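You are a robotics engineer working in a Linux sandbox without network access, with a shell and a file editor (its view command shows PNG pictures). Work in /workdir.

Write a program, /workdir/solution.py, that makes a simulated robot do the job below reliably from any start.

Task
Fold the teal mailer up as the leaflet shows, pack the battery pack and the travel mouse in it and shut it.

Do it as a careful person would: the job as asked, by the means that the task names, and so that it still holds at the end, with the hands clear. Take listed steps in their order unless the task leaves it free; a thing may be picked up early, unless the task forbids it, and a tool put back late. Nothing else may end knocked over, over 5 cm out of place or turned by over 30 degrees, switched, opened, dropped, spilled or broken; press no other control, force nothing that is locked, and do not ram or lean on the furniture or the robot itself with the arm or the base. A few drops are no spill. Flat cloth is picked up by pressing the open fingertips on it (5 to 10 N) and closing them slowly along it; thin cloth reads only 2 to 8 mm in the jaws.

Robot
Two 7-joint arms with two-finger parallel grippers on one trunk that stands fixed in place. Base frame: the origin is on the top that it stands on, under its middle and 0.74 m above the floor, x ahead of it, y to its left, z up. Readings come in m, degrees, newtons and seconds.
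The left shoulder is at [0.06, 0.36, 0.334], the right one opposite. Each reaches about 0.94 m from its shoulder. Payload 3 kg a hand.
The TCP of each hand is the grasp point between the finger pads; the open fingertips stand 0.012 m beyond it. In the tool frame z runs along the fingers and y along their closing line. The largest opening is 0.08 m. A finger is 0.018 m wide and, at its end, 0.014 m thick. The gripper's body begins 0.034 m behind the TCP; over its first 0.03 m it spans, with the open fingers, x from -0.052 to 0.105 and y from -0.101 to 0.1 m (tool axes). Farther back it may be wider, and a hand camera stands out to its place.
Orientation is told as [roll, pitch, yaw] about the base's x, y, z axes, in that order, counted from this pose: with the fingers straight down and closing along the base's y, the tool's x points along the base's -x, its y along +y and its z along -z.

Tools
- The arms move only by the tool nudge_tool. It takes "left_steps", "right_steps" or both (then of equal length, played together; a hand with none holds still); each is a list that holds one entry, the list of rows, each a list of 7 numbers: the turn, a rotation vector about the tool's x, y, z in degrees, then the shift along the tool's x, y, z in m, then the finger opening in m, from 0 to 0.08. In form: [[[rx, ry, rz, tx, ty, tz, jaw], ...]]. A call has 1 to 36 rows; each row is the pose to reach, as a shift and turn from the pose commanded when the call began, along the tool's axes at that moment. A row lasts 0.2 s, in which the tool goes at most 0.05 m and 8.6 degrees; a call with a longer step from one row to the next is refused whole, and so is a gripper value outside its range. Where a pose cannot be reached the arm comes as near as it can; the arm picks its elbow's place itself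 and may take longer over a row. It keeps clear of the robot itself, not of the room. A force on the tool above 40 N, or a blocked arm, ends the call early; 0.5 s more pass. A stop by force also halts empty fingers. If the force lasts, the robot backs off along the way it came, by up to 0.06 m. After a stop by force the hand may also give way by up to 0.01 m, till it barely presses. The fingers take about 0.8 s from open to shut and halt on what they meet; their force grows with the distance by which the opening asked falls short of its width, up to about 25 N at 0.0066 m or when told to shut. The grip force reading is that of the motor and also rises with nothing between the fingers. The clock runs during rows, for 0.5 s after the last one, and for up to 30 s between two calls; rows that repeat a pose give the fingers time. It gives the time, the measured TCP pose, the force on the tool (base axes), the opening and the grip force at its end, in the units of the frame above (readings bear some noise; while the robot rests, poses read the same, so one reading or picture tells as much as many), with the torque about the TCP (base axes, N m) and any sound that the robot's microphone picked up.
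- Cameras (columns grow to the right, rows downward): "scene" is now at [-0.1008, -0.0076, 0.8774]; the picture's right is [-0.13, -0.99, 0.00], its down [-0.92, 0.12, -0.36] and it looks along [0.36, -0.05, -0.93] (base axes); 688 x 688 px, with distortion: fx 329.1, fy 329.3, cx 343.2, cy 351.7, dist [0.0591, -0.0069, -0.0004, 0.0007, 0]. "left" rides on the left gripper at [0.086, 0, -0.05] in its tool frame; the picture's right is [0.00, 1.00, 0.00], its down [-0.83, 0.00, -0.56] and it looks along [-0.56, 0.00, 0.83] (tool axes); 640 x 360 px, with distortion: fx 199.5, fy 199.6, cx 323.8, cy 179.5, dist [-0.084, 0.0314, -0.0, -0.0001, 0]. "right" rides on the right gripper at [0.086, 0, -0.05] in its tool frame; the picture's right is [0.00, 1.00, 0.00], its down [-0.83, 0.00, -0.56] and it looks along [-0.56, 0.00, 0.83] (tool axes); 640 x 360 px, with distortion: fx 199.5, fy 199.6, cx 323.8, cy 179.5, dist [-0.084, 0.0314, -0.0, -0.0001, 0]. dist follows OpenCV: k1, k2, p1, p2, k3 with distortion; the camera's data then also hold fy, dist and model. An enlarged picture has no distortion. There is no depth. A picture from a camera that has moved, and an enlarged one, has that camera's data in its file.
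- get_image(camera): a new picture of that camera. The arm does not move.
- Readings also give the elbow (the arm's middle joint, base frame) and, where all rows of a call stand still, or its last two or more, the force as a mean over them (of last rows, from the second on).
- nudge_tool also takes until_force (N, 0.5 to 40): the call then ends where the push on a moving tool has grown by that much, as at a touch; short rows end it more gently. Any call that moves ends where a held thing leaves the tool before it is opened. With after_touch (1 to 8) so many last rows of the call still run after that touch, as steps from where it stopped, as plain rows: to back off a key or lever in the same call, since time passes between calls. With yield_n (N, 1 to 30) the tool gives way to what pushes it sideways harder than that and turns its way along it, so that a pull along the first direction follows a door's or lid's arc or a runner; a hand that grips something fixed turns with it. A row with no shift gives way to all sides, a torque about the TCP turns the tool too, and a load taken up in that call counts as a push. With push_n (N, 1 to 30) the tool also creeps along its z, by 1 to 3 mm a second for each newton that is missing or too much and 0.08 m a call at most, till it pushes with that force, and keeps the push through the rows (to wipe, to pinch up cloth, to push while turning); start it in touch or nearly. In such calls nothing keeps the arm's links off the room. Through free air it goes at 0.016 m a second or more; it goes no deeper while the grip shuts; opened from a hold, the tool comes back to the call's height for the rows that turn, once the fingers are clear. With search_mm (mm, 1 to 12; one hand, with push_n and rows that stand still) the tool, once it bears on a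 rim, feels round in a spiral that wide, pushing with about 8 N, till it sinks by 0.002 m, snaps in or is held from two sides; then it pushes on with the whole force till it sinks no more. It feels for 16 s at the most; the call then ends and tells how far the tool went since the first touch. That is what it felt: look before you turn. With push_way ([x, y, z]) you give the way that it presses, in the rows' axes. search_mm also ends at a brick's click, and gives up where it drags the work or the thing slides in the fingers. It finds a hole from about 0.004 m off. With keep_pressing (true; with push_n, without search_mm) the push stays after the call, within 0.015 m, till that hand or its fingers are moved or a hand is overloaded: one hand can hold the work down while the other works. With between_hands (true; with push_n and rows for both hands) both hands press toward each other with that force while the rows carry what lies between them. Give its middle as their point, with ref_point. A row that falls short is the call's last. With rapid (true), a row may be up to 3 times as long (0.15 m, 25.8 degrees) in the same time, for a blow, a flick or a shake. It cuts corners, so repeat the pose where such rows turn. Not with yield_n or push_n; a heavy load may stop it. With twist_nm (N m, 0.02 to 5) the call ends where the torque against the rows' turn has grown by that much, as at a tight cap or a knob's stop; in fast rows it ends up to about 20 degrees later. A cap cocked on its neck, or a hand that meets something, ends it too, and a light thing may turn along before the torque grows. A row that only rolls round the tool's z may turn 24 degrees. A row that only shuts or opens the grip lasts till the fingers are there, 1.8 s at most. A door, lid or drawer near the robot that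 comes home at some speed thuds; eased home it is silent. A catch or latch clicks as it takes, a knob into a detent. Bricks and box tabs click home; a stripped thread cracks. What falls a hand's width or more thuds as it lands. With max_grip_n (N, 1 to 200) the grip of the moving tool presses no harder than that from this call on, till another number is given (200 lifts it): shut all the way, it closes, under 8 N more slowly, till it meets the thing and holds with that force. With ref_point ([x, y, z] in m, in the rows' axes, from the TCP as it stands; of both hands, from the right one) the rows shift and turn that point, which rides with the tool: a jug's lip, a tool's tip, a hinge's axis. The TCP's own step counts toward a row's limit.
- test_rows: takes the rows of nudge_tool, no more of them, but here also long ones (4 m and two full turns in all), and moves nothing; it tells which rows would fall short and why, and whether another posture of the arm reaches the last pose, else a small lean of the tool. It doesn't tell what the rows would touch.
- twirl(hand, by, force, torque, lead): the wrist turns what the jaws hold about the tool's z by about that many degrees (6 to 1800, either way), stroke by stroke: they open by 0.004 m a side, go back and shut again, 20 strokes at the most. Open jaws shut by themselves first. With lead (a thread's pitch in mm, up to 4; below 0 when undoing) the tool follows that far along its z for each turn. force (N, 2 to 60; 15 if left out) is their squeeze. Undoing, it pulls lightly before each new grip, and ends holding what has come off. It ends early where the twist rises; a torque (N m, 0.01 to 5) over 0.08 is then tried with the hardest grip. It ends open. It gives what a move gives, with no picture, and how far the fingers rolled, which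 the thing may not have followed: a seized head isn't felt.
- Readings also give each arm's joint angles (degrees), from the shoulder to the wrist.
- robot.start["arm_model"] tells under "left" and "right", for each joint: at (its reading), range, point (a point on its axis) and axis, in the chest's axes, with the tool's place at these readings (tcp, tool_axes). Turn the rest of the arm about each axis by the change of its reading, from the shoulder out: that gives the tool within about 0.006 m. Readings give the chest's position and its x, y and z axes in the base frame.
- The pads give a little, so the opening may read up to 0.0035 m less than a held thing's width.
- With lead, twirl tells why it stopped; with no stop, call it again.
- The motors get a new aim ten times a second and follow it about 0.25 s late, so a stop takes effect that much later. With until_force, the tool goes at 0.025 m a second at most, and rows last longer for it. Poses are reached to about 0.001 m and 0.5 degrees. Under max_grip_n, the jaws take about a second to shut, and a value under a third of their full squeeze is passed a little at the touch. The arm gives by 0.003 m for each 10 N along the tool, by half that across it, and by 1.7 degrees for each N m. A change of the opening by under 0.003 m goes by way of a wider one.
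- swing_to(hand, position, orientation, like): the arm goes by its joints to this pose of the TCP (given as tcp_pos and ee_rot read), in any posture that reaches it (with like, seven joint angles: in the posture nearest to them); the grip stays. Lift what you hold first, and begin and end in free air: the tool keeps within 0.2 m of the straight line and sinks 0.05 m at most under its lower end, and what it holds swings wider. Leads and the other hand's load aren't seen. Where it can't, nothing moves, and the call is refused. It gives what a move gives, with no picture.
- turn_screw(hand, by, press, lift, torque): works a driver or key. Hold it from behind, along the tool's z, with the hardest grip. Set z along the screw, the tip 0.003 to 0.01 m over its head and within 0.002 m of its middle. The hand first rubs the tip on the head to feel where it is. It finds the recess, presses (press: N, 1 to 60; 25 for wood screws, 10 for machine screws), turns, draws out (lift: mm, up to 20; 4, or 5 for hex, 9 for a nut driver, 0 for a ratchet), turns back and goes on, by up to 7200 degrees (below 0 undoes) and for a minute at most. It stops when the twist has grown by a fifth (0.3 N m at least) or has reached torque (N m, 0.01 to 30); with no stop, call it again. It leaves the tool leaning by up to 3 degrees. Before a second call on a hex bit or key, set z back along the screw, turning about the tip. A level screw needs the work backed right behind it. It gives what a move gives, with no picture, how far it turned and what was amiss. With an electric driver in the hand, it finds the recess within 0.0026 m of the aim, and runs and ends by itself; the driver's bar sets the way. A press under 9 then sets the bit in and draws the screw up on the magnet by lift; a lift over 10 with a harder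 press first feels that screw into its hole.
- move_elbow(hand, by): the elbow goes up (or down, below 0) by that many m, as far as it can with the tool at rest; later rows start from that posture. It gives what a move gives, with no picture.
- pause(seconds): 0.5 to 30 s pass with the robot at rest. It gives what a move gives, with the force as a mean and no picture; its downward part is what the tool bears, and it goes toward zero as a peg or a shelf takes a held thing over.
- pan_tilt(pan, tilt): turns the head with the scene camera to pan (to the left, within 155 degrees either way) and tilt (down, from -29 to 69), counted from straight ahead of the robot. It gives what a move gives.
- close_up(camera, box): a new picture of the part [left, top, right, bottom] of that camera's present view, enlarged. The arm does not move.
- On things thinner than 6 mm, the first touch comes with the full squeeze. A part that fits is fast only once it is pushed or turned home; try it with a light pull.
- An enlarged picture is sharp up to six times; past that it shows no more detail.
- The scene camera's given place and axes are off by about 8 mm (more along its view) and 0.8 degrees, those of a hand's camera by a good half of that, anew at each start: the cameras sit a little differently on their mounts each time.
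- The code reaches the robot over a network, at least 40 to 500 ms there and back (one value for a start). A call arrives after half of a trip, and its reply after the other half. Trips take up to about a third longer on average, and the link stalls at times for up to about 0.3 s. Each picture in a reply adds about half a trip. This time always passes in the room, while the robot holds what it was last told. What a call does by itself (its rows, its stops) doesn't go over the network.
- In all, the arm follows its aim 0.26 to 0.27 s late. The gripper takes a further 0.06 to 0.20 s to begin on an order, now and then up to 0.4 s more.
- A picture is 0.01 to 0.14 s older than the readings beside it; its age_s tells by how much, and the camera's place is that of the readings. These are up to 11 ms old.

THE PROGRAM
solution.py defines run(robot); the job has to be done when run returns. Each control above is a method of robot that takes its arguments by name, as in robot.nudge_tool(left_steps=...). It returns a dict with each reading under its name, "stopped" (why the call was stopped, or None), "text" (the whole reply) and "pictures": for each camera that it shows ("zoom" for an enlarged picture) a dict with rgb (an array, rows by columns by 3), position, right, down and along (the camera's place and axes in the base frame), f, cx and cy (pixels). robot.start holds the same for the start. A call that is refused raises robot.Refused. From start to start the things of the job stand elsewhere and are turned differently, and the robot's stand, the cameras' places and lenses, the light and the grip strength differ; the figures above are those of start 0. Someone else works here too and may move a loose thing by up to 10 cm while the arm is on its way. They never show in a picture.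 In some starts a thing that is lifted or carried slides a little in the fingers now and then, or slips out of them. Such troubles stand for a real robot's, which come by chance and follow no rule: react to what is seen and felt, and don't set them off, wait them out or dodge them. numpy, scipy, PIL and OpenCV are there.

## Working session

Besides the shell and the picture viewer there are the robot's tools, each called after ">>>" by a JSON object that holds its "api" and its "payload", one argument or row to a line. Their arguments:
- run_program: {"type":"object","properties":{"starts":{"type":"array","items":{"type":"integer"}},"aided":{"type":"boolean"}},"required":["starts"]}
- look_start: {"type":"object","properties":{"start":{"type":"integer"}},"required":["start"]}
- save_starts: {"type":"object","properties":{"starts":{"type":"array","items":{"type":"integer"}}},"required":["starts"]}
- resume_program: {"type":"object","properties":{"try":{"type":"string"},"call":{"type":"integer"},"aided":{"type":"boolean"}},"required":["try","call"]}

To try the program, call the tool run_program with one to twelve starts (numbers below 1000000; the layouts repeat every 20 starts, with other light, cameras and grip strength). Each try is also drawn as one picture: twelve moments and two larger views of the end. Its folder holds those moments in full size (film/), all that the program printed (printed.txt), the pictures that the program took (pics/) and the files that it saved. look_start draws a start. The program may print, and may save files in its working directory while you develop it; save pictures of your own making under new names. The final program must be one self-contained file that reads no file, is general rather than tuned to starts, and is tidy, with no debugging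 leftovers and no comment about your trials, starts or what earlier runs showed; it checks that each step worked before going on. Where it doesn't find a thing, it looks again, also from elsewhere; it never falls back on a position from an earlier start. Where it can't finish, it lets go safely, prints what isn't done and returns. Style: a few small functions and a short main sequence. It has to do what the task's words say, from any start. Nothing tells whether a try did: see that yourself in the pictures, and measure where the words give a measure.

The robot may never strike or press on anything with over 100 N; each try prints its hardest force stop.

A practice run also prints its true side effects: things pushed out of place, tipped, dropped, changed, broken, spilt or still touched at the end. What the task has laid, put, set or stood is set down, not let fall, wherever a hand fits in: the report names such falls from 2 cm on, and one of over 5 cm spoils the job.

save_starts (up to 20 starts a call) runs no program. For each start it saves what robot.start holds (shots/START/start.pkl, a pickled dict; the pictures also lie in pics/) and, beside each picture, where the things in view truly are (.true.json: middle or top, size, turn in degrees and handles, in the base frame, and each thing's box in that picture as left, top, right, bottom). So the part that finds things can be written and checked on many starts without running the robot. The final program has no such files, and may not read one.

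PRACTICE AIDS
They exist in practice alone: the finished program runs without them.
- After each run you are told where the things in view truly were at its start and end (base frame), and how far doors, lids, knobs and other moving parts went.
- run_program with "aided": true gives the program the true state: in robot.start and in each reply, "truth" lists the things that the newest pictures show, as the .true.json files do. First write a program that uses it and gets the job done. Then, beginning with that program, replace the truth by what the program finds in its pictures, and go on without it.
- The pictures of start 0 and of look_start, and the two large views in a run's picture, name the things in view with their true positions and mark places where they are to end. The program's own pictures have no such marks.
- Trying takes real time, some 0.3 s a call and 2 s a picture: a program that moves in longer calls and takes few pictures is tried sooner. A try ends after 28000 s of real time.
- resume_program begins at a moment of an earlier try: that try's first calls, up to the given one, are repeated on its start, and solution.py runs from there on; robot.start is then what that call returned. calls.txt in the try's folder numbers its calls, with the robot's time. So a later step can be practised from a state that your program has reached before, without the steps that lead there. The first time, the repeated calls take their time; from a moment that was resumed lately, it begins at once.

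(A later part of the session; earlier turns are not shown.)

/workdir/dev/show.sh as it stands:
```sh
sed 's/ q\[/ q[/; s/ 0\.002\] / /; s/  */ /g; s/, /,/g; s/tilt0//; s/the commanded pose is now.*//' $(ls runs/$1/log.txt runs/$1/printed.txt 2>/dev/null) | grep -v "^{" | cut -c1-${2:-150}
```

```bash
cd /workdir && sed -n 312,412p dev/steps.py; cat dev/aid0.py; cat dev/final.py; cat dev/mk.sh
```

```text
        slip = rig.aim(hand)[0] - path(0)[0]
        rig.go(hand, *[shifted(path(at), slip) for at in np.linspace(0.5, 7.4, 12)], push_way=-box.y, push_n=5)
        trace('lifted', rig, hand)
    rig.go(hand, *[path(at) for at in np.linspace(max(start, 10.4), 95, 28)])
    rig.go(hand, *[path(95, 0.07 - 0.062 * part, 35 * part) for part in np.linspace(0.1, 1, 10)])
    rig.grip(hand, 0.0)
    trace('lid', rig, hand); peek(rig, other(hand))
    return rig.holds(hand, CARD)


def pin_back_wall(rig, box, hand):
    """Hand the raised back wall over to the other hand, which stands on its ear, and bend the lid out of the way."""
    holder = other(hand)
    rest = on_top(box, holder, EAR_CREASE - 2, 33, 58, 1, 15, 12)
    rig.go(holder, shifted(rest, Z * 0.016 - box.y * 0.015), shifted(rest, Z * 0.008), shifted(rest, Z * 0.004), step=0.012)
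    hold_down(rig, holder, 14, box.side(hand) * box.x * 0.005)
    rig.grip(hand, 0.07)
    rig.push(holder, -Z, 20, 1.0, keep_pressing=True)
    trace('ear3', rig, holder); peek(rig, holder)
    held = rig.aim(hand)
    rig.go(hand, shifted(held, box.y * 0.035), shifted(held, box.y * 0.11 - Z * 0.012), shifted(held, box.y * 0.05), step=0.012)
    withdraw(rig, hand, height=0.27)
    ease_back_wall(rig, box, holder, 5)


def roll_side_wall(rig, box, hand):
    s = box.side(hand)
    out, y, R = s * box.x, -10, axes(Z, -box.y)
    length = OUTER + WALL_TOP + INNER
    inward = -np.sign(R[:, 1] @ out)

    def inner_finger(point, jaw, across, lean=0.0):
        return (*placed(point, leaning(R, (out, lean)), (0, inward * (jaw / 2 + across), TIP)), jaw)

    def rising(at):
        return inner_finger(on_flap(box.at(s * SIDE_CREASE, y), out, at, length - 14), 0.0, FINGER, np.interp(at, [40, 75], [20, 0]))

    def rolling(at):
        top = box.at(s * np.interp(at, [0, 90], [SIDE_CREASE, SIDE_CREASE - WALL_TOP]), y, OUTER)
        point = on_flap(top, out, 90 + at, np.interp(at, [0, 90, 130], [51, 50, 42]))
        if at <= 90:
            return inner_finger(point, np.interp(at, [40, 90], [0, 0.06]), np.interp(at, [70, 90], [FINGER, 5 * MM]))
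        outer_pad = np.interp(at, [90, 105, 120, 135], [104, 98, 94, 92])
        return inner_finger(point, (outer_pad - s * box.local(point)[0]) * MM, 0)

    start = shifted(rising(22), out * 0.03)
    rig.swing(hand, shifted(start, Z * HOVER))
    rig.go(hand, shifted(start, Z * 0.06), start, step=0.016)
    rig.go(hand, *[rising(at) for at in np.linspace(22, 90, 18)], step=0.01)
    trace('90', rig, hand); peek(rig, hand)
    rig.go(hand, *[rolling(at) for at in np.linspace(5, 90, 18)])
    trace('over', rig, hand); peek(rig, hand)
    if not rig.go(hand, *[rolling(at) for at in np.linspace(95, 145, 11)]):
        rig.go(hand, rolling(145))
    trace('145', rig, hand); peek(rig, hand)


def by_side_wall(hand, y=-10, z=42):
    return lambda box: (box.at(box.side(hand) * EAR_CREASE, y, z), axes(Z, -box.y))


def pinch_side_wall(rig, box, hand, holder):
    """Pinch the double wall together; rocking the hand outward draws the inner wall's tabs up over the floor."""
    out = box.side(hand) * box.x
    middle, upright = by_side_wall(hand, z=35)(box)

    def pinch(jaw, lean):
        R = leaning(upright, (out, lean))
        return (*placed(middle + out * 0.005, R, (0, np.sign(R[:, 1] @ out) * max(jaw, 0.011) / 2, 0)), jaw)

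    for attempt in tries("an inner wall did not come down against its outer wall", 8):
        lean = 9 + 3 * (attempt % 3)
        for way in ([pinch(0.028, 0)] * 3, [pinch(0.02, -2), *[pinch(0.0, -2)] * 5, *[pinch(0.0, lean)] * 2]):
            through = rig.go(hand, *way, step=0.003, spin=2.5)
            if holder and not rig.bears_down(holder):     # off its ear, the finger would only bend that
                leave_back_ear(rig, box, holder)
                holder = None
            if not through:
                rig.go(hand, *way[-2:])
            trace('jaw', rig, hand); peek(rig, hand)
        rig.go(hand, *[pinch(0.0, 0)] * 3, spin=3)
        trace('sq', rig, hand); peek(rig, hand)
        if rig.gap(hand) < 0.0115:
            return


def ease_back_wall(rig, box, holder, by):
    """Let the back wall out a little, so that the side wall's top passes inside it."""
    rig.go(holder, *[shifted(rig.aim(holder), box.y * by * MM * min(1, row / 4)) for row in range(8)],
           push_way=-Z, push_n=11, keep_pressing=True)
    trace('eased', rig, holder); peek(rig, holder)


def seat_tabs(rig, box, hand, holder=None):
    """Press on the double wall's top with the palm and slacken the pinch, till the tabs click home."""
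    p, R = rig.aim(hand)
    rig.go(hand, (p, R, 0.013), (p, R), (p - Z * 0.004, R), step=0.002)
    for slack in (0.0075, 0.0085, 0.0075, 0.009):
        rig.push(hand, -Z, 3, 2.4)
        rig.grip(hand, 0.0)
        trace('palm', rig, hand); peek(rig, hand)

# ---------------------------------------------------------------- dev overlay (logging only)
import pickle, builtins, traceback
from PIL import Image
def log(*a):
    with open('log.txt','a') as f: builtins.print(*a,file=f)
def print(*a): log(*a); builtins.print(*a)
np.set_printoptions(precision=4,suppress=True,linewidth=200)
def trace(tag,rig,h):
    l=rig.now; d=(np.array(l[h+'_tcp_pos'])-rig.aim(h)[0])*1000
    log(f"{tag} t={l['time_s']:.0f} {h[0]} p{l[h+'_tcp_pos']} d{d.round(1)} F{l[h+'_contact_force']} g{l[h+'_finger_gap']} q{np.round(l[h+'_joint angles']).astype(int)}")
TRUTH={}; PICS={}; NP=[0]; CALLS=[0]; AIDED=[False]
NAME=lambda k:k.replace('lid wing','wing').replace('tuck flap','tuck')
def angles(T): return {NAME(t['name'][12:]):t['now'] for t in T if 'now' in t and 'mailer' in t['name']}
def short(k): return ''.join(w[0] for w in k.split()).upper() if ' ' in k else k
LAST={}
def ang(T):
    m=[t for t in T if t['name']=='teal mailer']; A=angles(T); ch={k:v for k,v in A.items() if abs(v-LAST.get(k,0))>1.5}; LAST.update(ch)
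    return ' '.join(f"{short(k)}={v:.0f}" for k,v in sorted(ch.items()))+(f"  @{m[0]['centre'][:2]} {m[0]['yaw']:.0f}"+(f" tilt{m[0]['tilt']}" if m[0]['tilt'] else '') if m else '')
def keep(rig,tag,pics,T):
    NP[0]+=1; name='p%02d'%NP[0]; Image.fromarray(list(pics.values())[0]['rgb']).save(name+'.png')
    pickle.dump(dict(pictures=pics,tag=tag,truth=T,reply={k:v for k,v in rig.now.items() if k not in('pictures','truth','text')}),open(name+'.pkl','wb')); return name
def peek(rig,cam='scene'):
    if not AIDED[0]: return
    r=rig.robot.get_image(camera=cam); T=r.get('truth',[]); log(' ',keep(rig,'peek',r['pictures'],T),cam[0],ang(T))
class Spy:
    def __init__(s,robot): s._r=robot; s.start=robot.start; s.Refused=robot.Refused; s.ey=0
    def __getattr__(s,name):
        def call(**k):
            try: r=getattr(s._r,name)(**k)
            except s.Refused as e: log('REFUSED',name,str(e)[:200]); raise
            CALLS[0]+=1; PICS.update(r.get('pictures') or {}); TRUTH.update({t['name']:t for t in r.get('truth',[])})
            if r.get('stopped') and 'as much as was asked' not in r['stopped']: log('STOP',r.get('time_s'),'#%d'%CALLS[0],name,r['stopped'][:150])
            if name in('nudge_tool','swing_to'):
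                extra=[x for x in r['text'].split('\n') if x and not x.startswith(('left_','right_','time_s','chest','head pan','left joints','right joints','stopped','stops so far')) and 'so far' not in x]
                if extra and name=='nudge_tool': log('TXT',r['time_s'],' | '.join(extra)[:200])
                y=r['left_elbow'][1]
                if y>.415 and abs(y-s.ey)>.01: log('ELBOW',round(r['time_s']),r['left_elbow'],np.round(r['left_joint angles']).astype(int))
                s.ey=y
            return r
        return call
PARTS={'left inner wall':(-.1854,0),'right inner wall':(.1854,0),'left outer wall':(-.1203,0),'right outer wall':(.1203,0),'back wall':(0,.0835)}
def true_box(r):
    T={t['name'][12:]:t for t in r['truth'] if 'teal mailer' in t['name']}; m=T['']; A=[(0,0)];B=[m['centre'][:2]]
    for k,v in PARTS.items():
        if k in T and abs(T[k]['now'])<2 and T[k]['centre'][2]<.004: A.append(v);B.append(T[k]['centre'][:2])
    A=np.array(A)@[1,1j];B=np.array(B)@[1,1j]
    if len(A)<3: return Frame(m['centre'],m['yaw'])
    w=np.sum((B-B.mean())*np.conj(A-A.mean()));w/=abs(w);c=B.mean()-w*A.mean()
    return Frame([c.real,c.imag],np.degrees(np.angle(w)))
def note(tag,kind,match,f):
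    t=TRUTH.get(kind.name); e=''
    if t: T=Frame(t['centre'],t['yaw']+90*(kind is MOUSE)); e='err %s %.0f'%(T.local(f.origin)[:2].round(1),wrap(2*(f.yaw-T.yaw))/2)
    log(' ',tag,kind.name,'%.2f'%match,f.origin[:2].round(3),round(f.yaw),e)
_look,_find,_follow,_survey=Eyes.look,Eyes.find,Mailer.follow,Eyes.survey; SUP=[]
def follow(s,*a): v=_follow(s,*a); SUP.append(round(v,2)); return v
def look(s,*ch):
    PICS.clear(); TRUTH.clear(); SUP.clear(); before=s.mailer.state.copy(); f=_look(s,*ch); T=list(TRUTH.values()); e=''
    name=keep(s.rig,('look',ch,before,s.mailer.state.copy(),s.mailer.loose.copy(),{k:v.copy() for k,v in s.mounts.items()}),dict(PICS),T)
    if 'teal mailer' in TRUTH:
        t=true_box(dict(truth=T)); e='err%s'%np.r_[t.local(f.origin)[:2],wrap(f.yaw-t.yaw)].round(1)
        e+=''.join(' !%s%+.0f'%(short(k),s.mailer[k]-v) for k,v in angles(T).items() if abs(s.mailer[k]-v)>(3 if k in ch else 9))
    else: e='%s %.0f'%(f.origin[:2].round(3),f.yaw)
    log(' ',name,'LOOK t=%.0f #%d'%(s.rig.now['time_s'],CALLS[0]),SUP,' '.join('%s~%.0f'%(short(k),s.mailer[k]) for k in ch),e,'|',ang(T)); return f
def find(s,kind):
    PICS.clear(); f=_find(s,kind); note('find '+keep(s.rig,'find',dict(PICS),list(TRUTH.values())),kind,0,f); return f
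def survey(s): _survey(s); log('edge %.3f'%s.table.edge,s.mailer.state[:3].round(1))
Eyes.look,Eyes.find,Mailer.follow,Eyes.survey=look,find,follow,survey
def staged(name,f):
    def g(rig,eyes):
        log('==',name,rig.now['time_s'],'#%d'%CALLS[0]); pickle.dump((eyes.mailer.state,eyes.mailer.loose,eyes.mounts,eyes.table and eyes.table.__dict__,CALLS[0]),open('stage%d.pkl'%[n for n,_ in STAGES].index(name),'wb')); f(rig,eyes)
    return name,g
STAGES=tuple(staged(*s) for s in STAGES); _run=run
def run(robot):
    AIDED[0]='truth' in robot.start
    try: _run(Spy(robot))
    except Exception: print(traceback.format_exc()[-900:])
"""Builds the tidy program: no overlay, no logging lines."""
import re,sys
src=''.join(open('/workdir/dev/%s.py'%f).read() for f in ('head','base','vision','items','steps','job'))
src=''.join(l for l in src.splitlines(True) if not re.match(r'\s*(trace|peek|note)\(',l))
assert not re.search(r'\b(trace|peek|note)\(',src)
compile(src,'solution.py','exec')
open(sys.argv[1] if len(sys.argv)>1 else '/workdir/solution.py','w').write(src)
cd /workdir; cat dev/head.py dev/base.py dev/vision.py dev/items.py dev/steps.py dev/job.py dev/aid.py > solution.py; python dev/lint.py $1
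```

```bash
cd /workdir && cat dev/items.py; sh dev/show.sh 085_start104 200 | head -70
```

```text
def colours(view):
    """Where a picture shows wood, neither wood nor card, the battery pack's colour, and the mouse's."""
    red, green, blue = np.moveaxis(view.rgb + 8, 2, 0)
    shades = np.dstack([np.log(green / red), np.log(blue / red), (green - blue) / np.maximum(red - blue, 8)])
    bench = view.sample(shades, view.project(TABLE_GRID[BENCH])).reshape(-1, 3)
    warm = np.vstack([bench[bench[:, 1] < -0.2], (-0.25, -0.55, 0.56)])
    wood = np.median(warm[warm[:, 1] < np.percentile(warm[:, 1], 10) + 0.2], 0)
    greener, bluer, yellower = np.moveaxis(shades - wood, 2, 0)
    redder, card = -yellower * (red - blue > 12), view.teal > TEAL      # a hue, which glare leaves as it is
    unlike = np.clip(np.maximum(np.hypot(greener, bluer) * 5 - 0.7, redder * 10 - 0.9), 0, 1)
    orange, pale = (redder > 0.1) & (redder < 0.35), (bluer > 0.25) & ~card & (green > 53)
    return Colours(*np.float32([unlike < 0.2, unlike * ~card, orange, pale]))


class Table:
    """The table top, taken as the convex outline of the wood in the pictures."""

    def __init__(self, views):
        wood = np.any([view.sample(colours(view).wood, view.project(TABLE_GRID)) > 0.5 for view in views], 0)
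        wood = cv2.morphologyEx(wood.astype(np.uint8), cv2.MORPH_OPEN, np.ones((7, 7)), borderValue=0)
        patches = cv2.connectedComponents(wood)[1]
        wood &= np.isin(patches, patches[BENCH])
        self.top = cv2.fillConvexPoly(np.zeros(wood.shape, np.float32), cv2.convexHull(cv2.findNonZero(wood)), 1)
        self.outline = cv2.convexHull(TABLE_GRID[wood > 0][:, :2].astype(np.float32))
        self.edge = np.percentile((TABLE_GRID[..., 0] * wood).max(0)[BENCH[1]], 70)
        self.free_edge = self.edge < 0.51      # whether the blank can be worked on while it hangs over the far edge

    def behind(self, view, pixels):
        """For rows of pixels, whether the table top is what lies behind them."""
        cells = (view.on_level(pixels.reshape(-1, 2), 0) - TABLE_GRID[0, 0])[:, 1::-1] / CELL
        return view.sample(self.top, cells.reshape(pixels.shape))

    def margin(self, point):
        return cv2.pointPolygonTest(self.outline, (float(point[0]), float(point[1])), True)


def body(kind):
    """Points whose hull is an item, in mm: a block for the battery pack, a dome for the mouse."""
    if kind is BATTERY:
        return np.array([(x, y, z) for x in (-0.5, 0.5) for y in (-0.5, 0.5) for z in (0, 1)]) * kind[1:4]
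    ring = np.array([(cos(a), sin(a)) for a in range(0, 360, 15)])
    ring = np.sign(ring) * np.abs(ring) ** 0.75 / 2
    layers = ((0.95, 0), (1.02, 0.5), (0.86, 0.82), (0.5, 1))
    return np.vstack([np.c_[ring * scale, np.full(len(ring), z)] for scale, z in layers]) * kind[1:4]


def outline_match(view, foreign, own, table, points):
    """How well the hull of some points matches a patch of an item's own colour, up to 1."""
    hull = cv2.convexHull(view.project(points).astype(np.float32))[:, 0]
    hull = np.vstack([hull, hull[:1]])
    run = np.r_[0, np.cumsum(np.linalg.norm(np.diff(hull, axis=0), axis=1))]
    rim = np.column_stack([np.interp(np.arange(80) * run[-1] / 80, run, part) for part in hull.T])
    sizes = np.array([0.2, 0.45, 0.7, 0.88, 0.97, 1.03, 1.12, 1.3])
    rings = rim.mean(0) + (rim - rim.mean(0)) * sizes[:, None, None]
    cover, backed = view.sample(foreign, rings), table.behind(view, rings[5:])
    bare = ((1 - cover[5:]) * backed).mean() / max(backed.mean(), 0.6)
    return (cover[2:5].mean() + bare - 1) * min(1.0, 1.8 * view.sample(own, rings[:3]).mean())


def likely_spots(view, kind, foreign, own, table):
    """The few places on the table, in mm, where an item's colour stands alone."""
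    above = view.project(TABLE_GRID + Z * kind.height * MM / 2)

    def mean(image, size):
        cells = (round(size * MM / CELL) // 2 * 2 + 1,) * 2
        return cv2.blur(view.sample(image, above) * table.top, cells) / np.maximum(cv2.blur(table.top, cells), 0.6)

    likely = mean(own, kind.width * 0.8) * np.sqrt(np.abs(mean(1 - foreign, kind.length * 1.6)))
    for _ in range(4):
        spot = TABLE_GRID.reshape(-1, 3)[likely.argmax()]
        likely[np.linalg.norm(TABLE_GRID - spot, axis=2) < 0.05] = -1
        yield spot / MM


def spot_item(view, kind, table, propped):
    """How well the best patch of a picture matches an item, flat or, if allowed, propped up; and its place."""
    seen = colours(view)
    own = seen.pale if kind is MOUSE else seen.orange

    def fit(guess, pitch=0, allowance=1.0):
        def mismatch(place):
            return -allowance * outline_match(view, seen.foreign, own, table, (shape @ turn(Z, place[2]).T + (*place[:2], 0)) * MM)

        shape = body(kind) @ turn(Y, pitch).T
        shape -= shape[:, 0].mean(), 0, shape[:, 2].min()
        return minimize(mismatch, guess, method="Nelder-Mead", tol=0.3,
                        options={"initial_simplex": guess + np.diag([8, 8, 25, 0])[:, :3]})

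    spots = likely_spots(view, kind, seen.foreign, own, table)
    best = min((fit(spot + Z * yaw) for spot in spots for yaw in (0, 60, 120)), key=lambda found: found.fun)
    if propped and 0.3 < -best.fun < 0.6:
        best = min(best, *(fit(best.x + Z * yaw, 28, 1.15) for yaw in range(0, 360, 45)), key=lambda found: found.fun)
    return -best.fun, Frame(best.x[:2] * MM, best.x[2])


class Eyes:
    """The cameras, and what they have shown of the table and the mailer."""

    def __init__(self, rig):
        self.rig, self.mailer = rig, Mailer()
        self.mounts = {camera: np.zeros(6) for camera in ("scene", *HANDS)}
        self.scene = self.table = None

    def view(self, camera):
        return View(self.rig.robot.get_image(camera=camera)["pictures"][camera], self.mounts[camera])

    def zoom(self):
        """The scene camera's picture of the mailer, enlarged."""
        middle, half = self.scene.project(self.mailer.frame().at(0, 35, 30)), 0.34 * self.scene.lens[0, 0]
        box = np.clip(np.r_[middle - half, middle + half], 0, len(self.scene.teal)).astype(int).tolist()
        return View(self.rig.robot.close_up(camera="scene", box=box)["pictures"]["zoom"], self.mounts["scene"])

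    def hover(self, hand, point, yaw):
        """A picture from a hand held over a point."""
        self.rig.swing(hand, (point, axes(Z, turn(Z, yaw * side_of(hand)) @ X)))
        return self.view(hand)

    def survey(self):
        """Find the flat blank and the table; pictures of the blank from several sides set the cameras right."""
        self.rig.stand_by(*HANDS)
        for attempt in tries("the flat mailer was not found"):
            if attempt:
                self.rig.robot.pan_tilt(pan=(0, 15, -15)[attempt], tilt=65)
            self.scene, *aside = map(self.view, self.mounts)
            if self.mailer.search(self.scene) < 0.5:
                continue
            middle, views = self.mailer.frame().at(0, 50), [self.zoom(), *aside]
            over = np.array([np.clip(middle[0] + 0.06, 0.36, 0.44), np.clip(middle[1], -0.1, 0.1), 0.18])
            for hand in HANDS:
                views += [self.hover(hand, over, yaw) for yaw in (-30, 90)]
                self.rig.stand_by(hand)
            self.mailer.fit(views, np.r_[10, 10, 3, np.zeros(16)], list(self.mounts.values()))
            if min(self.mailer.support(views[0]), self.mailer.support(self.zoom())) > 0.3:
                break
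        self.table = Table([self.scene, *aside])

    def look(self, *changed):
        """Where the mailer is now; the angles of the panels named are measured afresh."""
        mailer, expected = self.mailer, self.mailer.state.copy()
        for attempt in tries("the mailer is out of sight", 2):
            views = [self.view("scene") if attempt else self.zoom(), *map(self.view, HANDS)]
            support, nearby = mailer.follow(views, changed), mailer.state.copy()
            if support < 0.5:
                mailer.state = expected.copy()
                mailer.search(views[0])
                if mailer.follow(views, changed) < max(0.4, support + 0.03):
                    mailer.state = nearby
            if max(map(mailer.support, views)) > 0.1:
                return mailer.frame()
            mailer.state = expected.copy()

    def find(self, kind):
        """An item's place on the table; if it isn't seen from where the hands stand by, they look around."""
        def views():
            yield map(self.view, self.mounts)
            for x, y, yaw in ((0.40, 0.10, 0), (0.36, 0.14, 90), (0.42, 0.34, -20)):
                for hand in HANDS:
                    view = self.hover(hand, np.array([x, y * side_of(hand), 0.27]), yaw)
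                    self.rig.stand_by(hand)
                    yield [view]

        for propped in (False, kind is BATTERY):
            for batch in views():
                match, item = max((spot_item(view, kind, self.table, propped) for view in batch), key=lambda found: found[0])
                if match > 0.6:
                    return item
        raise Trouble(f"the {kind.name} was not found")

    def is_packed(self, kind):
        """Whether enough of an item's colour shows inside the mailer."""
        view, box = self.zoom(), self.mailer.frame()
        inside = box.origin + np.moveaxis(np.mgrid[-78:79:2, -50:51:2, 20:21][..., 0], 0, 2) @ box.R.T * MM
        own = colours(view).pale if kind is MOUSE else colours(view).orange
        return view.sample(own, view.project(inside)).sum() * 4 > 0.45 * kind.length * kind.width
== finding the mailer 0.0 #0
edge 0.428 [ 321.6 -143.7 95.7]
TEST {'ear'}
== clearing the work area 29.4 #17
 find p01 battery pack 0.00 [0.199 0.054] 71 err [1.9 0.3] 0
 find p02 travel mouse 0.00 [ 0.255 -0.48 ] 185 err [0.2 0.4] -1
 find p03 battery pack 0.00 [0.199 0.054] 71 err [1.9 0.2] -0
 close battery pack 0.88 [0.2 0.055] 71 err [0.4 1.4] 0
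item t=44 l p[0.2,0.0556,0.0178] d[-0.2 0.4 -1. ] F[-0.2,-0.9,0.6] g0.031 q[ 64 17 0 164 -3 -1 -41]
shifted t=49 l p[0.3846,0.2919,0.0194] d[-1.1 1.1 0.1] F[0.4,0.3,-0.3] g0.031 q[ 13 17 0 164 6 -1 -48]
 find p04 battery pack 0.00 [0.386 0.291] -56 err [1.9 1.1] -1
 find p05 travel mouse 0.00 [ 0.255 -0.48 ] 185 err [0.1 0.5] -1
== the front wall 54.5 #42
 p06 LOOK t=54 #45 [0.78] FW~1 err[-0.3 -1.3 0. ] | @[0.32,-0.143] 96
dragged t=79 l p[0.3667,-0.0594,0.0179] d[ 0. -0.4 2.1] F[-2.9,-2.6,8.7] g0.0799 q[ 51 37 -4 114 31 54 25]
 p07 LOOK t=85 #55 [0.06,0.78] FW~1 err[-0.1 -1.3 0.1] | @[0.387,-0.086] 96
grip t=97 r p[0.4769,-0.1019,0.027] d[-0.6 -0.2 1.1] F[-1.1,0.5,0.6] g0.0027 q[ 24 49 1 94 15 89 -78]
 p08 r FW=34 @[0.388,-0.086] 96 tilt1
upright t=103 r p[0.4462,-0.1052,0.0427] d[ 0.1 -0.2 0.7] F[0.1,0.4,2.7] g0.0025 q[ 36 22 -2 143 3 16 -65]
 p09 r FW=90 @[0.39,-0.086] 96
down t=113 r p[0.2954,-0.0774,0.0431] d[-0.4 -0.8 1.1] F[-1.9,-3.1,12.7] g0.0025 q[ 83 16 -23 158 40 10 76]
 p10 LOOK t=123 #70 [0.65] FW~57 err[0.5 0.3 0.1] | FW=56 @[0.361,-0.063] -56
STOP 143.7 #76 nudge_tool stopped in row 25 (left hand): the force on the tool passed its limit at 40 N (the readings are from after the stop); 
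folded t=144 r p[0.3573,-0.1048,0.044] d[0. 0. 0.] F[-0.2,-2.0,5.5] g0.0 q[ 49 19 -7 162 0 -15 8]
 p11 r FW=137 LFE=-5 RFE=-5 @[0.366,-0.061] -55
 p12 LOOK t=173 #82 [0.37,0.37] FW~81 err[1.1 0.8 0. ] | FW=80 LFE=-1 RFE=-1 @[0.371,-0.057] -54
== the ears 172.6 #82
peg t=187 r p[0.3797,-0.1245,0.0279] d[ 1.5 0.2 -0.3] F[1.1,-1.9,2.6] g0.0 q[ -20 32 47 144 -43 33 -136]
 p13 r FW=75 RFE=2 @[0.368,0.014] -41
push t=200 r p[0.5132,-0.1225,0.004] d[ 0. 0.1 -0.1] F[0.2,0.6,-0.2] g0.0 q[-12 40 32 129 -25 22 -88]
levered t=203 r p[0.5002,-0.1048,0.0208] d[ 0. -0.1 0. ] F[0.0,-0.5,0.1] g0.0 q[-12 37 35 131 -24 23 -86]
 p14 r FW=77 RIW=-2 RWT=-2 @[0.372,0.015] -39
 p15 r @[0.372,0.015] -39
 p16 LOOK t=215 #101 [0.06,0.51] RFE~1 RBE~0 err[ 0.9 0.1 -0.1] | @[0.372,0.015] -39
STOP 235.4 #106 nudge_tool stopped in row 33 (left hand): the force on the tool passed its limit at 40 N (the readings are from after the stop) (hand on the other arm); the comm
peg t=235 r p[0.4088,-0.0481,0.0287] d[0. 0. 0.] F[0.3,-0.2,-0.5] g0.0 q[ -4 35 40 132 -31 36 -135]
 p17 r RFE=124 @[0.36,0.015] -42
push t=249 r p[0.5256,-0.0102,0.0028] d[0.1 0. 0. ] F[0.8,0.2,0.1] g0.0 q[ 5 45 28 114 -17 30 -99]
levered t=252 r p[0.5143,-0.0013,0.0198] d[ 0. -0.1 -0. ] F[0.1,-0.8,-0.2] g0.0 q[ 5 43 30 116 -17 31 -98]
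 p18 r RBE=13 @[0.337,0.025] -44
 p19 r RBE=-1 @[0.337,0.025] -44
 p20 LOOK t=263 #122 [0.46,0.46] RFE~73 RBE~0 err[ 0.8 0.2 -0. ] !RFE+4 | RFE=70 @[0.337,0.025] -44
STOP 283.5 #127 nudge_tool stopped in row 33 (left hand): the force on the tool passed its limit at 43 N (the readings are from after the stop) (hand on the other arm); the comm
peg t=284 r p[0.3855,-0.0467,0.0296] d[0. 0. 0.] F[2.2,-1.0,0.3] g0.0 q[ -8 36 44 136 -30 34 -127]
 p21 r FW=74 RFE=110 @[0.329,0.026] -47
STOP 285.2 #129 nudge_tool stopped in row 4 (left hand): the force on the tool passed its limit at 51 N (the readings are from after the stop) (hand on the other arm); the comma
push t=294 r p[0.491,-0.0164,0.0051] d[ 0.3 -0.3 0.1] F[1.8,-2.2,0.0] g0.0 q[ 3 42 30 122 -22 25 -89]
levered t=297 r p[0.4857,-0.0111,0.0221] d[ 0.4 -0.4 -0.1] F[2.5,-2.6,-0.8] g0.0 q[ 1 40 33 123 -20 27 -90]
 p22 r LBE=2 LOW=2 RBE=9 @[0.312,0.035] -53 tilt2
 p23 r LOW=-0 RBE=1 RWT=0 @[0.311,0.035] -53
 p24 LOOK t=309 #143 [0.53] RFE~70 RBE~2 err[ 0.9 0.6 -0. ] | RFE=70 @[0.311,0.035] -53
STOP 328.1 #148 nudge_tool stopped in row 33 (right hand): the force on the tool passed its limit at 47 N (the readings are from after the stop) (hand on the other arm); the com
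peg t=328 r p[0.3465,-0.0404,0.0308] d[0. 0. 0.] F[0.0,0.6,0.0] g0.0 q[ -11 35 47 141 -33 29 -114]
 p25 r FW=72 RFE=96 @[0.3,0.036] -58
push t=342 r p[0.4572,-0.0326,0.0048] d[ 0.1 -0.1 -0.1] F[0.6,-0.5,-0.4] g0.0 q[ 2 39 30 130 -24 18 -77]
levered t=344 r p[0.4554,-0.0291,0.022] d[ 0.4 -0.2 -0.2] F[2.5,-1.5,-0.9] g0.0 q[ 0 37 33 131 -22 20 -78]
 p26 r RBE=14 RFE=67 @[0.291,0.041] -60 tilt1
 p27 r RBE=151 @[0.285,0.048] -58
 p28 LOOK t=356 #164 [0.48,0.48] RFE~66 RBE~79 err[ 0.7 0.7 -0.1] | RBE=79 @[0.285,0.048] -58
STOP 376.0 #169 nudge_tool stopped in row 27 (right hand): the force on the tool passed its limit at 43 N (the readings are from after the stop) (hand on the other arm); the com
peg t=376 r p[0.3309,-0.0427,0.0304] d[0. 0. 0.] F[0.6,-1.0,-0.7] g0.0 q[ -9 32 44 149 -30 13 -80]
 p29 r RFE=80 @[0.281,0.052] -59
STOP 378.1 #171 nudge_tool stopped in row 5 (left hand): the force on the tool passed its limit at 40 N (the readings are from after the stop); 
 p30 LOOK t=383 #176 [0.54] RFE~70 RBE~78 err[0.6 0.8 0.2] | FW=69 RFE=70 @[0.27,0.055] -65
STOP 393.3 #180 nudge_tool stopped in row 11 (left hand): the arm was blocked (forearm on something outside); 
TXT 393.3 the left forearm leant on something,up to 207 N
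ELBOW 393 [0.1518,0.4523,0.6356] [102 -28 -59 164 -42 37 -81]
TXT 394.4 the left forearm leant on something,up to 13 N
Stopped: the right ears did not stay folded. Not done: the ears,the back wall and the left side,the right side,packing the battery pack and the travel mouse,the left wing,the tuck and the right wing,s
Stopped: the right ears did not stay folded. Not done: the ears,the back wall and the left side,the right side,packing the battery pack and the travel mouse,the left wing,the tuck and the right wing,s
```

```bash
cd /workdir && for s in 109 111; do sh dev/show.sh 085_start$s 170 | sed -n '/== the right side/,$p' | head -48; done; cat runs/08*/log.txt | grep STOP | sed 's/^STOP [0-9.]* #[0-9]* //; s/[0-9][0-9.]*/N/g' | cut -c1-150 | sort | uniq -c | sort -rn | head -20
```

```text
== the right side 452.2 #238
 p47 LOOK t=453 #242 [0.44,0.44] err[ 0.6 -0.2 -0.5] | RBE=85 @[0.374,0.066] -123
down t=461 l p[0.3908,0.0889,0.0424] d[0.8 1.4 0.4] F[1.0,-0.7,2.7] g0.0094 q[ 41 18 -1 149 2 12 38]
 p48 LOOK t=461 #249 [0.5] err[ 0.3 -0.3 0. ] | @[0.401,0.001] -90
SPOILT ON PURPOSE
 p49 s RBE=54 @[0.401,0.001] -90
 p50 s RBE=66 @[0.401,0.001] -90
 p51 r @[0.4,0.001] -90
 p52 r RIW=4 ROW=8 RWT=4 @[0.401,0.0] -90
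up t=490 r p[0.3934,-0.1042,0.1177] d[-1.3 -0.2 -0.1] F[-0.2,-1.0,0.6] g0.0001 q[ 25 4 9 153 88 28 42]
 p53 r ROW=4 @[0.401,-0.001] -90 tilt1
 p54 r RIW=-1 RWT=23 @[0.401,-0.001] -90
 p55 LOOK t=493 #269 [0.47,0.47] ROW~10 err[-0. -0.3 -0.4] !RWT-19 | @[0.401,-0.001] -90
refolded t=504 r p[0.4266,-0.1247,0.042] d[-0.1 -8.6 -2.2] F[2.6,-18.9,3.5] g0.08 q[ 31 23 11 141 101 0 -58]
 p56 r RBE=119 RWT=54 @[0.402,0.006] -89
 p57 s @[0.402,0.006] -89
 p58 s RBE=85 RIW=1 RWT=30 @[0.401,0.001] -90
 p59 r ROW=7 @[0.401,0.003] -90 tilt1
 p60 r @[0.401,-0.002] -90
up t=532 r p[0.3939,-0.1054,0.1184] d[-0.1 0.3 0.6] F[-0.4,-0.3,0.0] g0.0 q[ 25 4 9 153 87 28 43]
 p61 r @[0.401,-0.002] -90
 p62 r RIW=-0 @[0.401,-0.002] -90
 p63 LOOK t=535 #291 [0.5,0.5] ROW~7 err[ 0.8 -0.2 -0.2] !RIW+15 !RWT-15 | @[0.401,-0.002] -90
refolded t=545 r p[0.4261,-0.1268,0.0417] d[-0.9 -9. -2.5] F[4.4,-19.1,3.8] g0.0802 q[ 31 23 11 141 100 0 -57]
 p64 r RBE=120 RIW=-6 ROW=5 RWT=57 @[0.402,0.003] -89
 p65 s @[0.402,0.003] -89
 p66 s RBE=85 RIW=1 RWT=31 @[0.401,-0.001] -90
 p67 r ROW=10 @[0.399,-0.001] -90 tilt1
 p68 r @[0.404,-0.003] -90
up t=573 r p[0.3924,-0.1084,0.1182] d[-2. -0.9 0.4] F[-0.1,-0.3,0.0] g0.0 q[ 24 4 9 153 88 29 42]
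 p69 r RIW=-0 @[0.404,-0.003] -90
 p70 r @[0.404,-0.003] -90
 p71 LOOK t=576 #313 [0.5] ROW~8 err[ 0.5 -0.5 0. ] !RIW+15 !RWT-15 | @[0.404,-0.003] -90
refolded t=586 r p[0.4292,-0.1274,0.0428] d[-1.1 -8.9 -1.4] F[0.8,-20.1,4.3] g0.0802 q[ 31 22 11 142 97 0 -54]
 p72 r LIW=92 LWT=88 RBE=120 RIW=-7 ROW=6 RWT=56 @[0.404,0.003] -89
 p73 s @[0.404,0.003] -89
 p74 s RBE=85 RIW=1 RWT=32 @[0.404,-0.003] -90
 p75 r ROW=10 @[0.403,-0.003] -90 tilt1
 p76 r @[0.405,-0.003] -90
up t=614 r p[0.396,-0.1085,0.1194] d[-1.5 -0.2 1.6] F[-0.2,0.3,-0.3] g0.0001 q[ 24 4 9 153 86 29 43]
 p77 r @[0.406,-0.003] -90
 p78 r RIW=-1 RWT=26 @[0.406,-0.003] -90
 p79 LOOK t=617 #335 [0.5,0.5] ROW~11 err[ 0.9 -1.1 0.3] !RIW+13 !RWT-13 | @[0.406,-0.003] -90
Stopped: the right side flap did not stay raised. Not done: the right side,packing the battery pack and the travel mouse,the left wing,the tuck and the right wing,shuttin
Stopped: the right side flap did not stay raised. Not done: the right side,packing the battery pack and the travel mouse,the left wing,the tuck and the right wing,shuttin
== the right side 454.4 #238
 p47 LOOK t=455 #242 [0.43,0.44] err[-0.3 -2. -0.1] | BW=84 RBE=86 @[0.372,0.067] -123
down t=463 l p[0.3885,0.0872,0.0429] d[-1.5 -0.3 0.9] F[0.1,-0.1,-0.6] g0.0092 q[ 43 18 -2 150 4 12 36]
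 p48 LOOK t=463 #249 [0.48,0.48] err[-1.6 -0.3 -0.2] | @[0.4,-0.001] -90
SPOILT ON PURPOSE
 p49 s RBE=58 @[0.4,-0.001] -90
 p50 s RBE=67 @[0.4,-0.001] -90
 p51 r @[0.402,-0.001] -90
 p52 r RIW=5 ROW=7 RWT=5 @[0.401,0.0] -90
up t=493 r p[0.3933,-0.1048,0.1174] d[-0. -0.7 -0.4] F[-0.3,0.9,1.2] g0.0 q[ 24 4 10 153 88 28 43]
 p53 r ROW=4 @[0.401,-0.002] -90
 p54 r RIW=-1 RWT=24 @[0.401,-0.002] -90
 p55 LOOK t=496 #269 [0.44,0.44] ROW~14 err[-2.9 -0.8 -0.9] !RWT-23 | @[0.401,-0.002] -90
refolded t=507 r p[0.4241,-0.1248,0.0408] d[ -0.9 -10.3 -3.4] F[4.0,-20.8,4.0] g0.0798 q[ 25 24 17 140 102 -2 -60]
 p56 r RBE=119 RIW=-4 RWT=57 @[0.402,0.005] -89
 p57 s @[0.402,0.005] -89
 p58 s RBE=86 RIW=1 RWT=31 @[0.402,0.0] -90
 p59 r ROW=8 @[0.402,0.0] -90
 p60 r @[0.399,-0.001] -90
up t=535 r p[0.3931,-0.1042,0.1172] d[ 0.6 -0.4 -0.6] F[0.1,-1.0,-0.5] g0.0001 q[ 25 4 9 153 90 28 42]
 p61 r RIW=7 ROW=61 RWT=52 @[0.399,-0.002] -90 tilt1
 p62 r RIW=1 ROW=23 RWT=31 @[0.399,-0.002] -90
 p63 LOOK t=538 #291 [0.47,0.47] ROW~25 err[-2.4 -1. -0.4] !RIW+20 !RWT-24 | @[0.399,-0.002] -90
refolded t=549 r p[0.4233,-0.1141,0.0463] d[-0.7 0.7 2.1] F[-2.7,-0.7,1.8] g0.0799 q[ 34 22 9 140 107 1 -63]
 p64 r RBE=142 RIW=9 ROW=13 RWT=90 @[0.4,-0.001] -90
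 p65 s @[0.4,-0.001] -90
 p66 s RBE=86 RIW=0 RWT=48 @[0.4,-0.001] -90
 p67 r ROW=19 @[0.398,0.0] -90
 p68 r @[0.4,-0.002] -90
up t=577 r p[0.3911,-0.1039,0.1168] d[-0.2 0.4 -1. ] F[0.0,0.3,-0.1] g0.0 q[ 26 4 9 153 89 28 42]
 p69 r RIW=4 ROW=44 RWT=72 @[0.4,-0.002] -90
 p70 r RIW=-1 RWT=40 @[0.4,-0.002] -90
 p71 LOOK t=580 #313 [0.48,0.48] ROW~22 err[-1.8 -1.1 -0.4] !RIW+26 !RWT-29 | @[0.4,-0.002] -90
refolded t=591 r p[0.4251,-0.116,0.0446] d[ 0.3 -0.6 0.4] F[-1.5,-1.5,1.2] g0.0799 q[ 33 22 9 140 106 2 -63]
 p72 r RBE=143 RIW=8 ROW=13 RWT=93 @[0.401,-0.002] -90
 p73 s @[0.401,-0.002] -90
 p74 s RBE=86 RIW=1 RWT=51 @[0.4,-0.002] -90
 p75 r ROW=19 @[0.399,-0.002] -90 tilt1
 p76 r @[0.402,-0.004] -90
up t=619 r p[0.3912,-0.1041,0.1189] d[-0.9 0.8 1.1] F[0.6,-1.9,1.0] g0.0 q[ 25 4 10 153 88 28 43]
 p77 r ROW=25 RWT=54 @[0.402,-0.004] -90
 p78 r RIW=-1 ROW=19 RWT=43 @[0.402,-0.005] -90
 p79 LOOK t=622 #335 [0.48,0.48] ROW~22 err[-2.4 -1.4 -0.2] !RIW+26 !RWT-29 | @[0.402,-0.005] -90
Stopped: the right side flap did not stay raised. Not done: the right side,packing the battery pack and the travel mouse,the left wing,the tuck and the right wing,shuttin
Stopped: the right side flap did not stay raised. Not done: the right side,packing the battery pack and the travel mouse,the left wing,the tuck and the right wing,shuttin
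     55 nudge_tool stopped in row N (right hand): the held thing left the tool; the commanded pose is now the measured one
     22 nudge_tool stopped in row N (left hand): the force on the tool passed its limit at N N (the readings are from after the stop); the commanded pose is n
     17 nudge_tool stopped in row N (left hand): the held thing left the tool; the commanded pose is now the measured one
      7 nudge_tool stopped in row N (right hand): the force on the tool passed its limit at N N (the readings are from after the stop); the commanded pose is 
      3 nudge_tool stopped in row N (left hand): the force on the tool passed its limit at N N (the readings are from after the stop) (hand on the other arm);
      2 nudge_tool stopped in row N (right hand): the force on the tool passed its limit at N N (the readings are from after the stop) (hand on the other arm)
      1 nudge_tool stopped in row N (left hand): the arm was blocked (forearm on something outside); the commanded pose is now the measured one
```

```bash
cd /workdir && cat dev/hold.py; cat dev/d9.py; tail -25 dev/aid.py | cut -c1-220
```

```text
import glob,re,pickle,sys,numpy as np
exec(''.join(open('dev/%s.py'%f).read() for f in ('head','base')))
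for d in sys.argv[1:]:
    L=open('runs/'+d+'/log.txt').read().split('\n'); print(d)
    i0=[i for i,l in enumerate(L) if l.startswith('ear3')][0]; i1=[i for i,l in enumerate(L) if l.startswith('== the right side')][0]
    for i in range(i0,i1):
        l=L[i]
        if l.startswith('STOP'): print('  ',l[:90])
        p=re.match(r'\s+(p\d+)',l)
        if not p or 'LOOK' in l: continue
        P=pickle.load(open(f'runs/{d}/{p[1]}.pkl','rb')); T={t['name'][12:]:t for t in P['truth'] if 'teal' in t['name']}; r=P['reply']
        if '' not in T: continue
        b=Frame(T['']['centre'],T['']['yaw']); R=Rotation.from_euler('xyz',r['right_ee_rot'],degrees=True).as_matrix()@FINGERS_DOWN
        inner=-np.sign(R[:,1]@b.x); f=np.array(r['right_tcp_pos'])+R@np.array([-HALF_WIDE,inner*.047,TIP])
        print('  ',L[i-1][:5],p[1],b.local(f).round(0),(np.array(r['right_contact_force'])@b.R).round(0),'RBE',T.get('right back ear',{}).get('now'),'BW',T.get('back wall',{}).get('now'),'tilt',T['']['tilt'],r['left_finger_gap'])
for x in (.356,.40):
    eyes.table=FT(x+.072); eyes.mailer.put(Frame((x,0),-90)); box=eyes.mailer.frame()
    rig.stand_by(*HANDS); rig.swing('left',by_side_wall('left')(box)); crease_side_flap(rig,box,'right'); m.report('crease')
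    refold_back_ear(rig,box,'right'); m.report('refold'); crease_side_flap(rig,box,'right'); m.report('crease')
    PICS.clear(); f=_find(s,kind); note('find '+keep(s.rig,'find',dict(PICS),list(TRUTH.values())),kind,0,f); return f
def survey(s): _survey(s); log('edge %.3f'%s.table.edge,s.mailer.state[:3].round(1))
Eyes.look,Eyes.find,Mailer.follow,Eyes.survey=look,find,follow,survey
def staged(name,f):
    def g(rig,eyes):
        log('==',name,rig.now['time_s'],'#%d'%CALLS[0]); pickle.dump((eyes.mailer.state,eyes.mailer.loose,eyes.mounts,eyes.table and eyes.table.__dict__,CALLS[0]),open('stage%d.pkl'%[n for n,_ in STAGES].index(name),'wb'
    return name,g
STAGES=tuple(staged(*s) for s in STAGES); _run=run
def run(robot):
    AIDED[0]='truth' in robot.start
    try: _run(Spy(robot))
    except Exception: print(traceback.format_exc()[-900:])
_crease,_pack,_survey2=crease_side_flap,pack,Eyes.survey; SABO=set()
def survey2(s):
    _survey2(s); k=int(round(s.rig.robot.start['left_tcp_pos'][0]*1e4))%4
    if AIDED[0] and k<2: SABO.add(('ear','mouse')[k]); log('TEST',SABO)
def crease_side_flap(rig,box,hand):
    if hand=='right' and 'ear' in SABO:
        SABO.clear(); log('SPOILT ON PURPOSE'); way=[on_top(box,hand,*p,-1,10,16) for p in ((70,14,130),(70,14,46),(96,14,46),(80,14,46),(80,14,130))]
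        rig.swing(hand,way[0]); rig.go(hand,*way[:3],step=.007); peek(rig); rig.go(hand,*way[3:],step=.01); peek(rig)
    _crease(rig,box,hand)
def pack(rig,eyes,kind,w):
    if 'mouse' in SABO and w and kind is BATTERY: kind,w=MOUSE,[eyes.find(BATTERY).origin]
    _pack(rig,eyes,kind,w)
Eyes.survey=survey2
```

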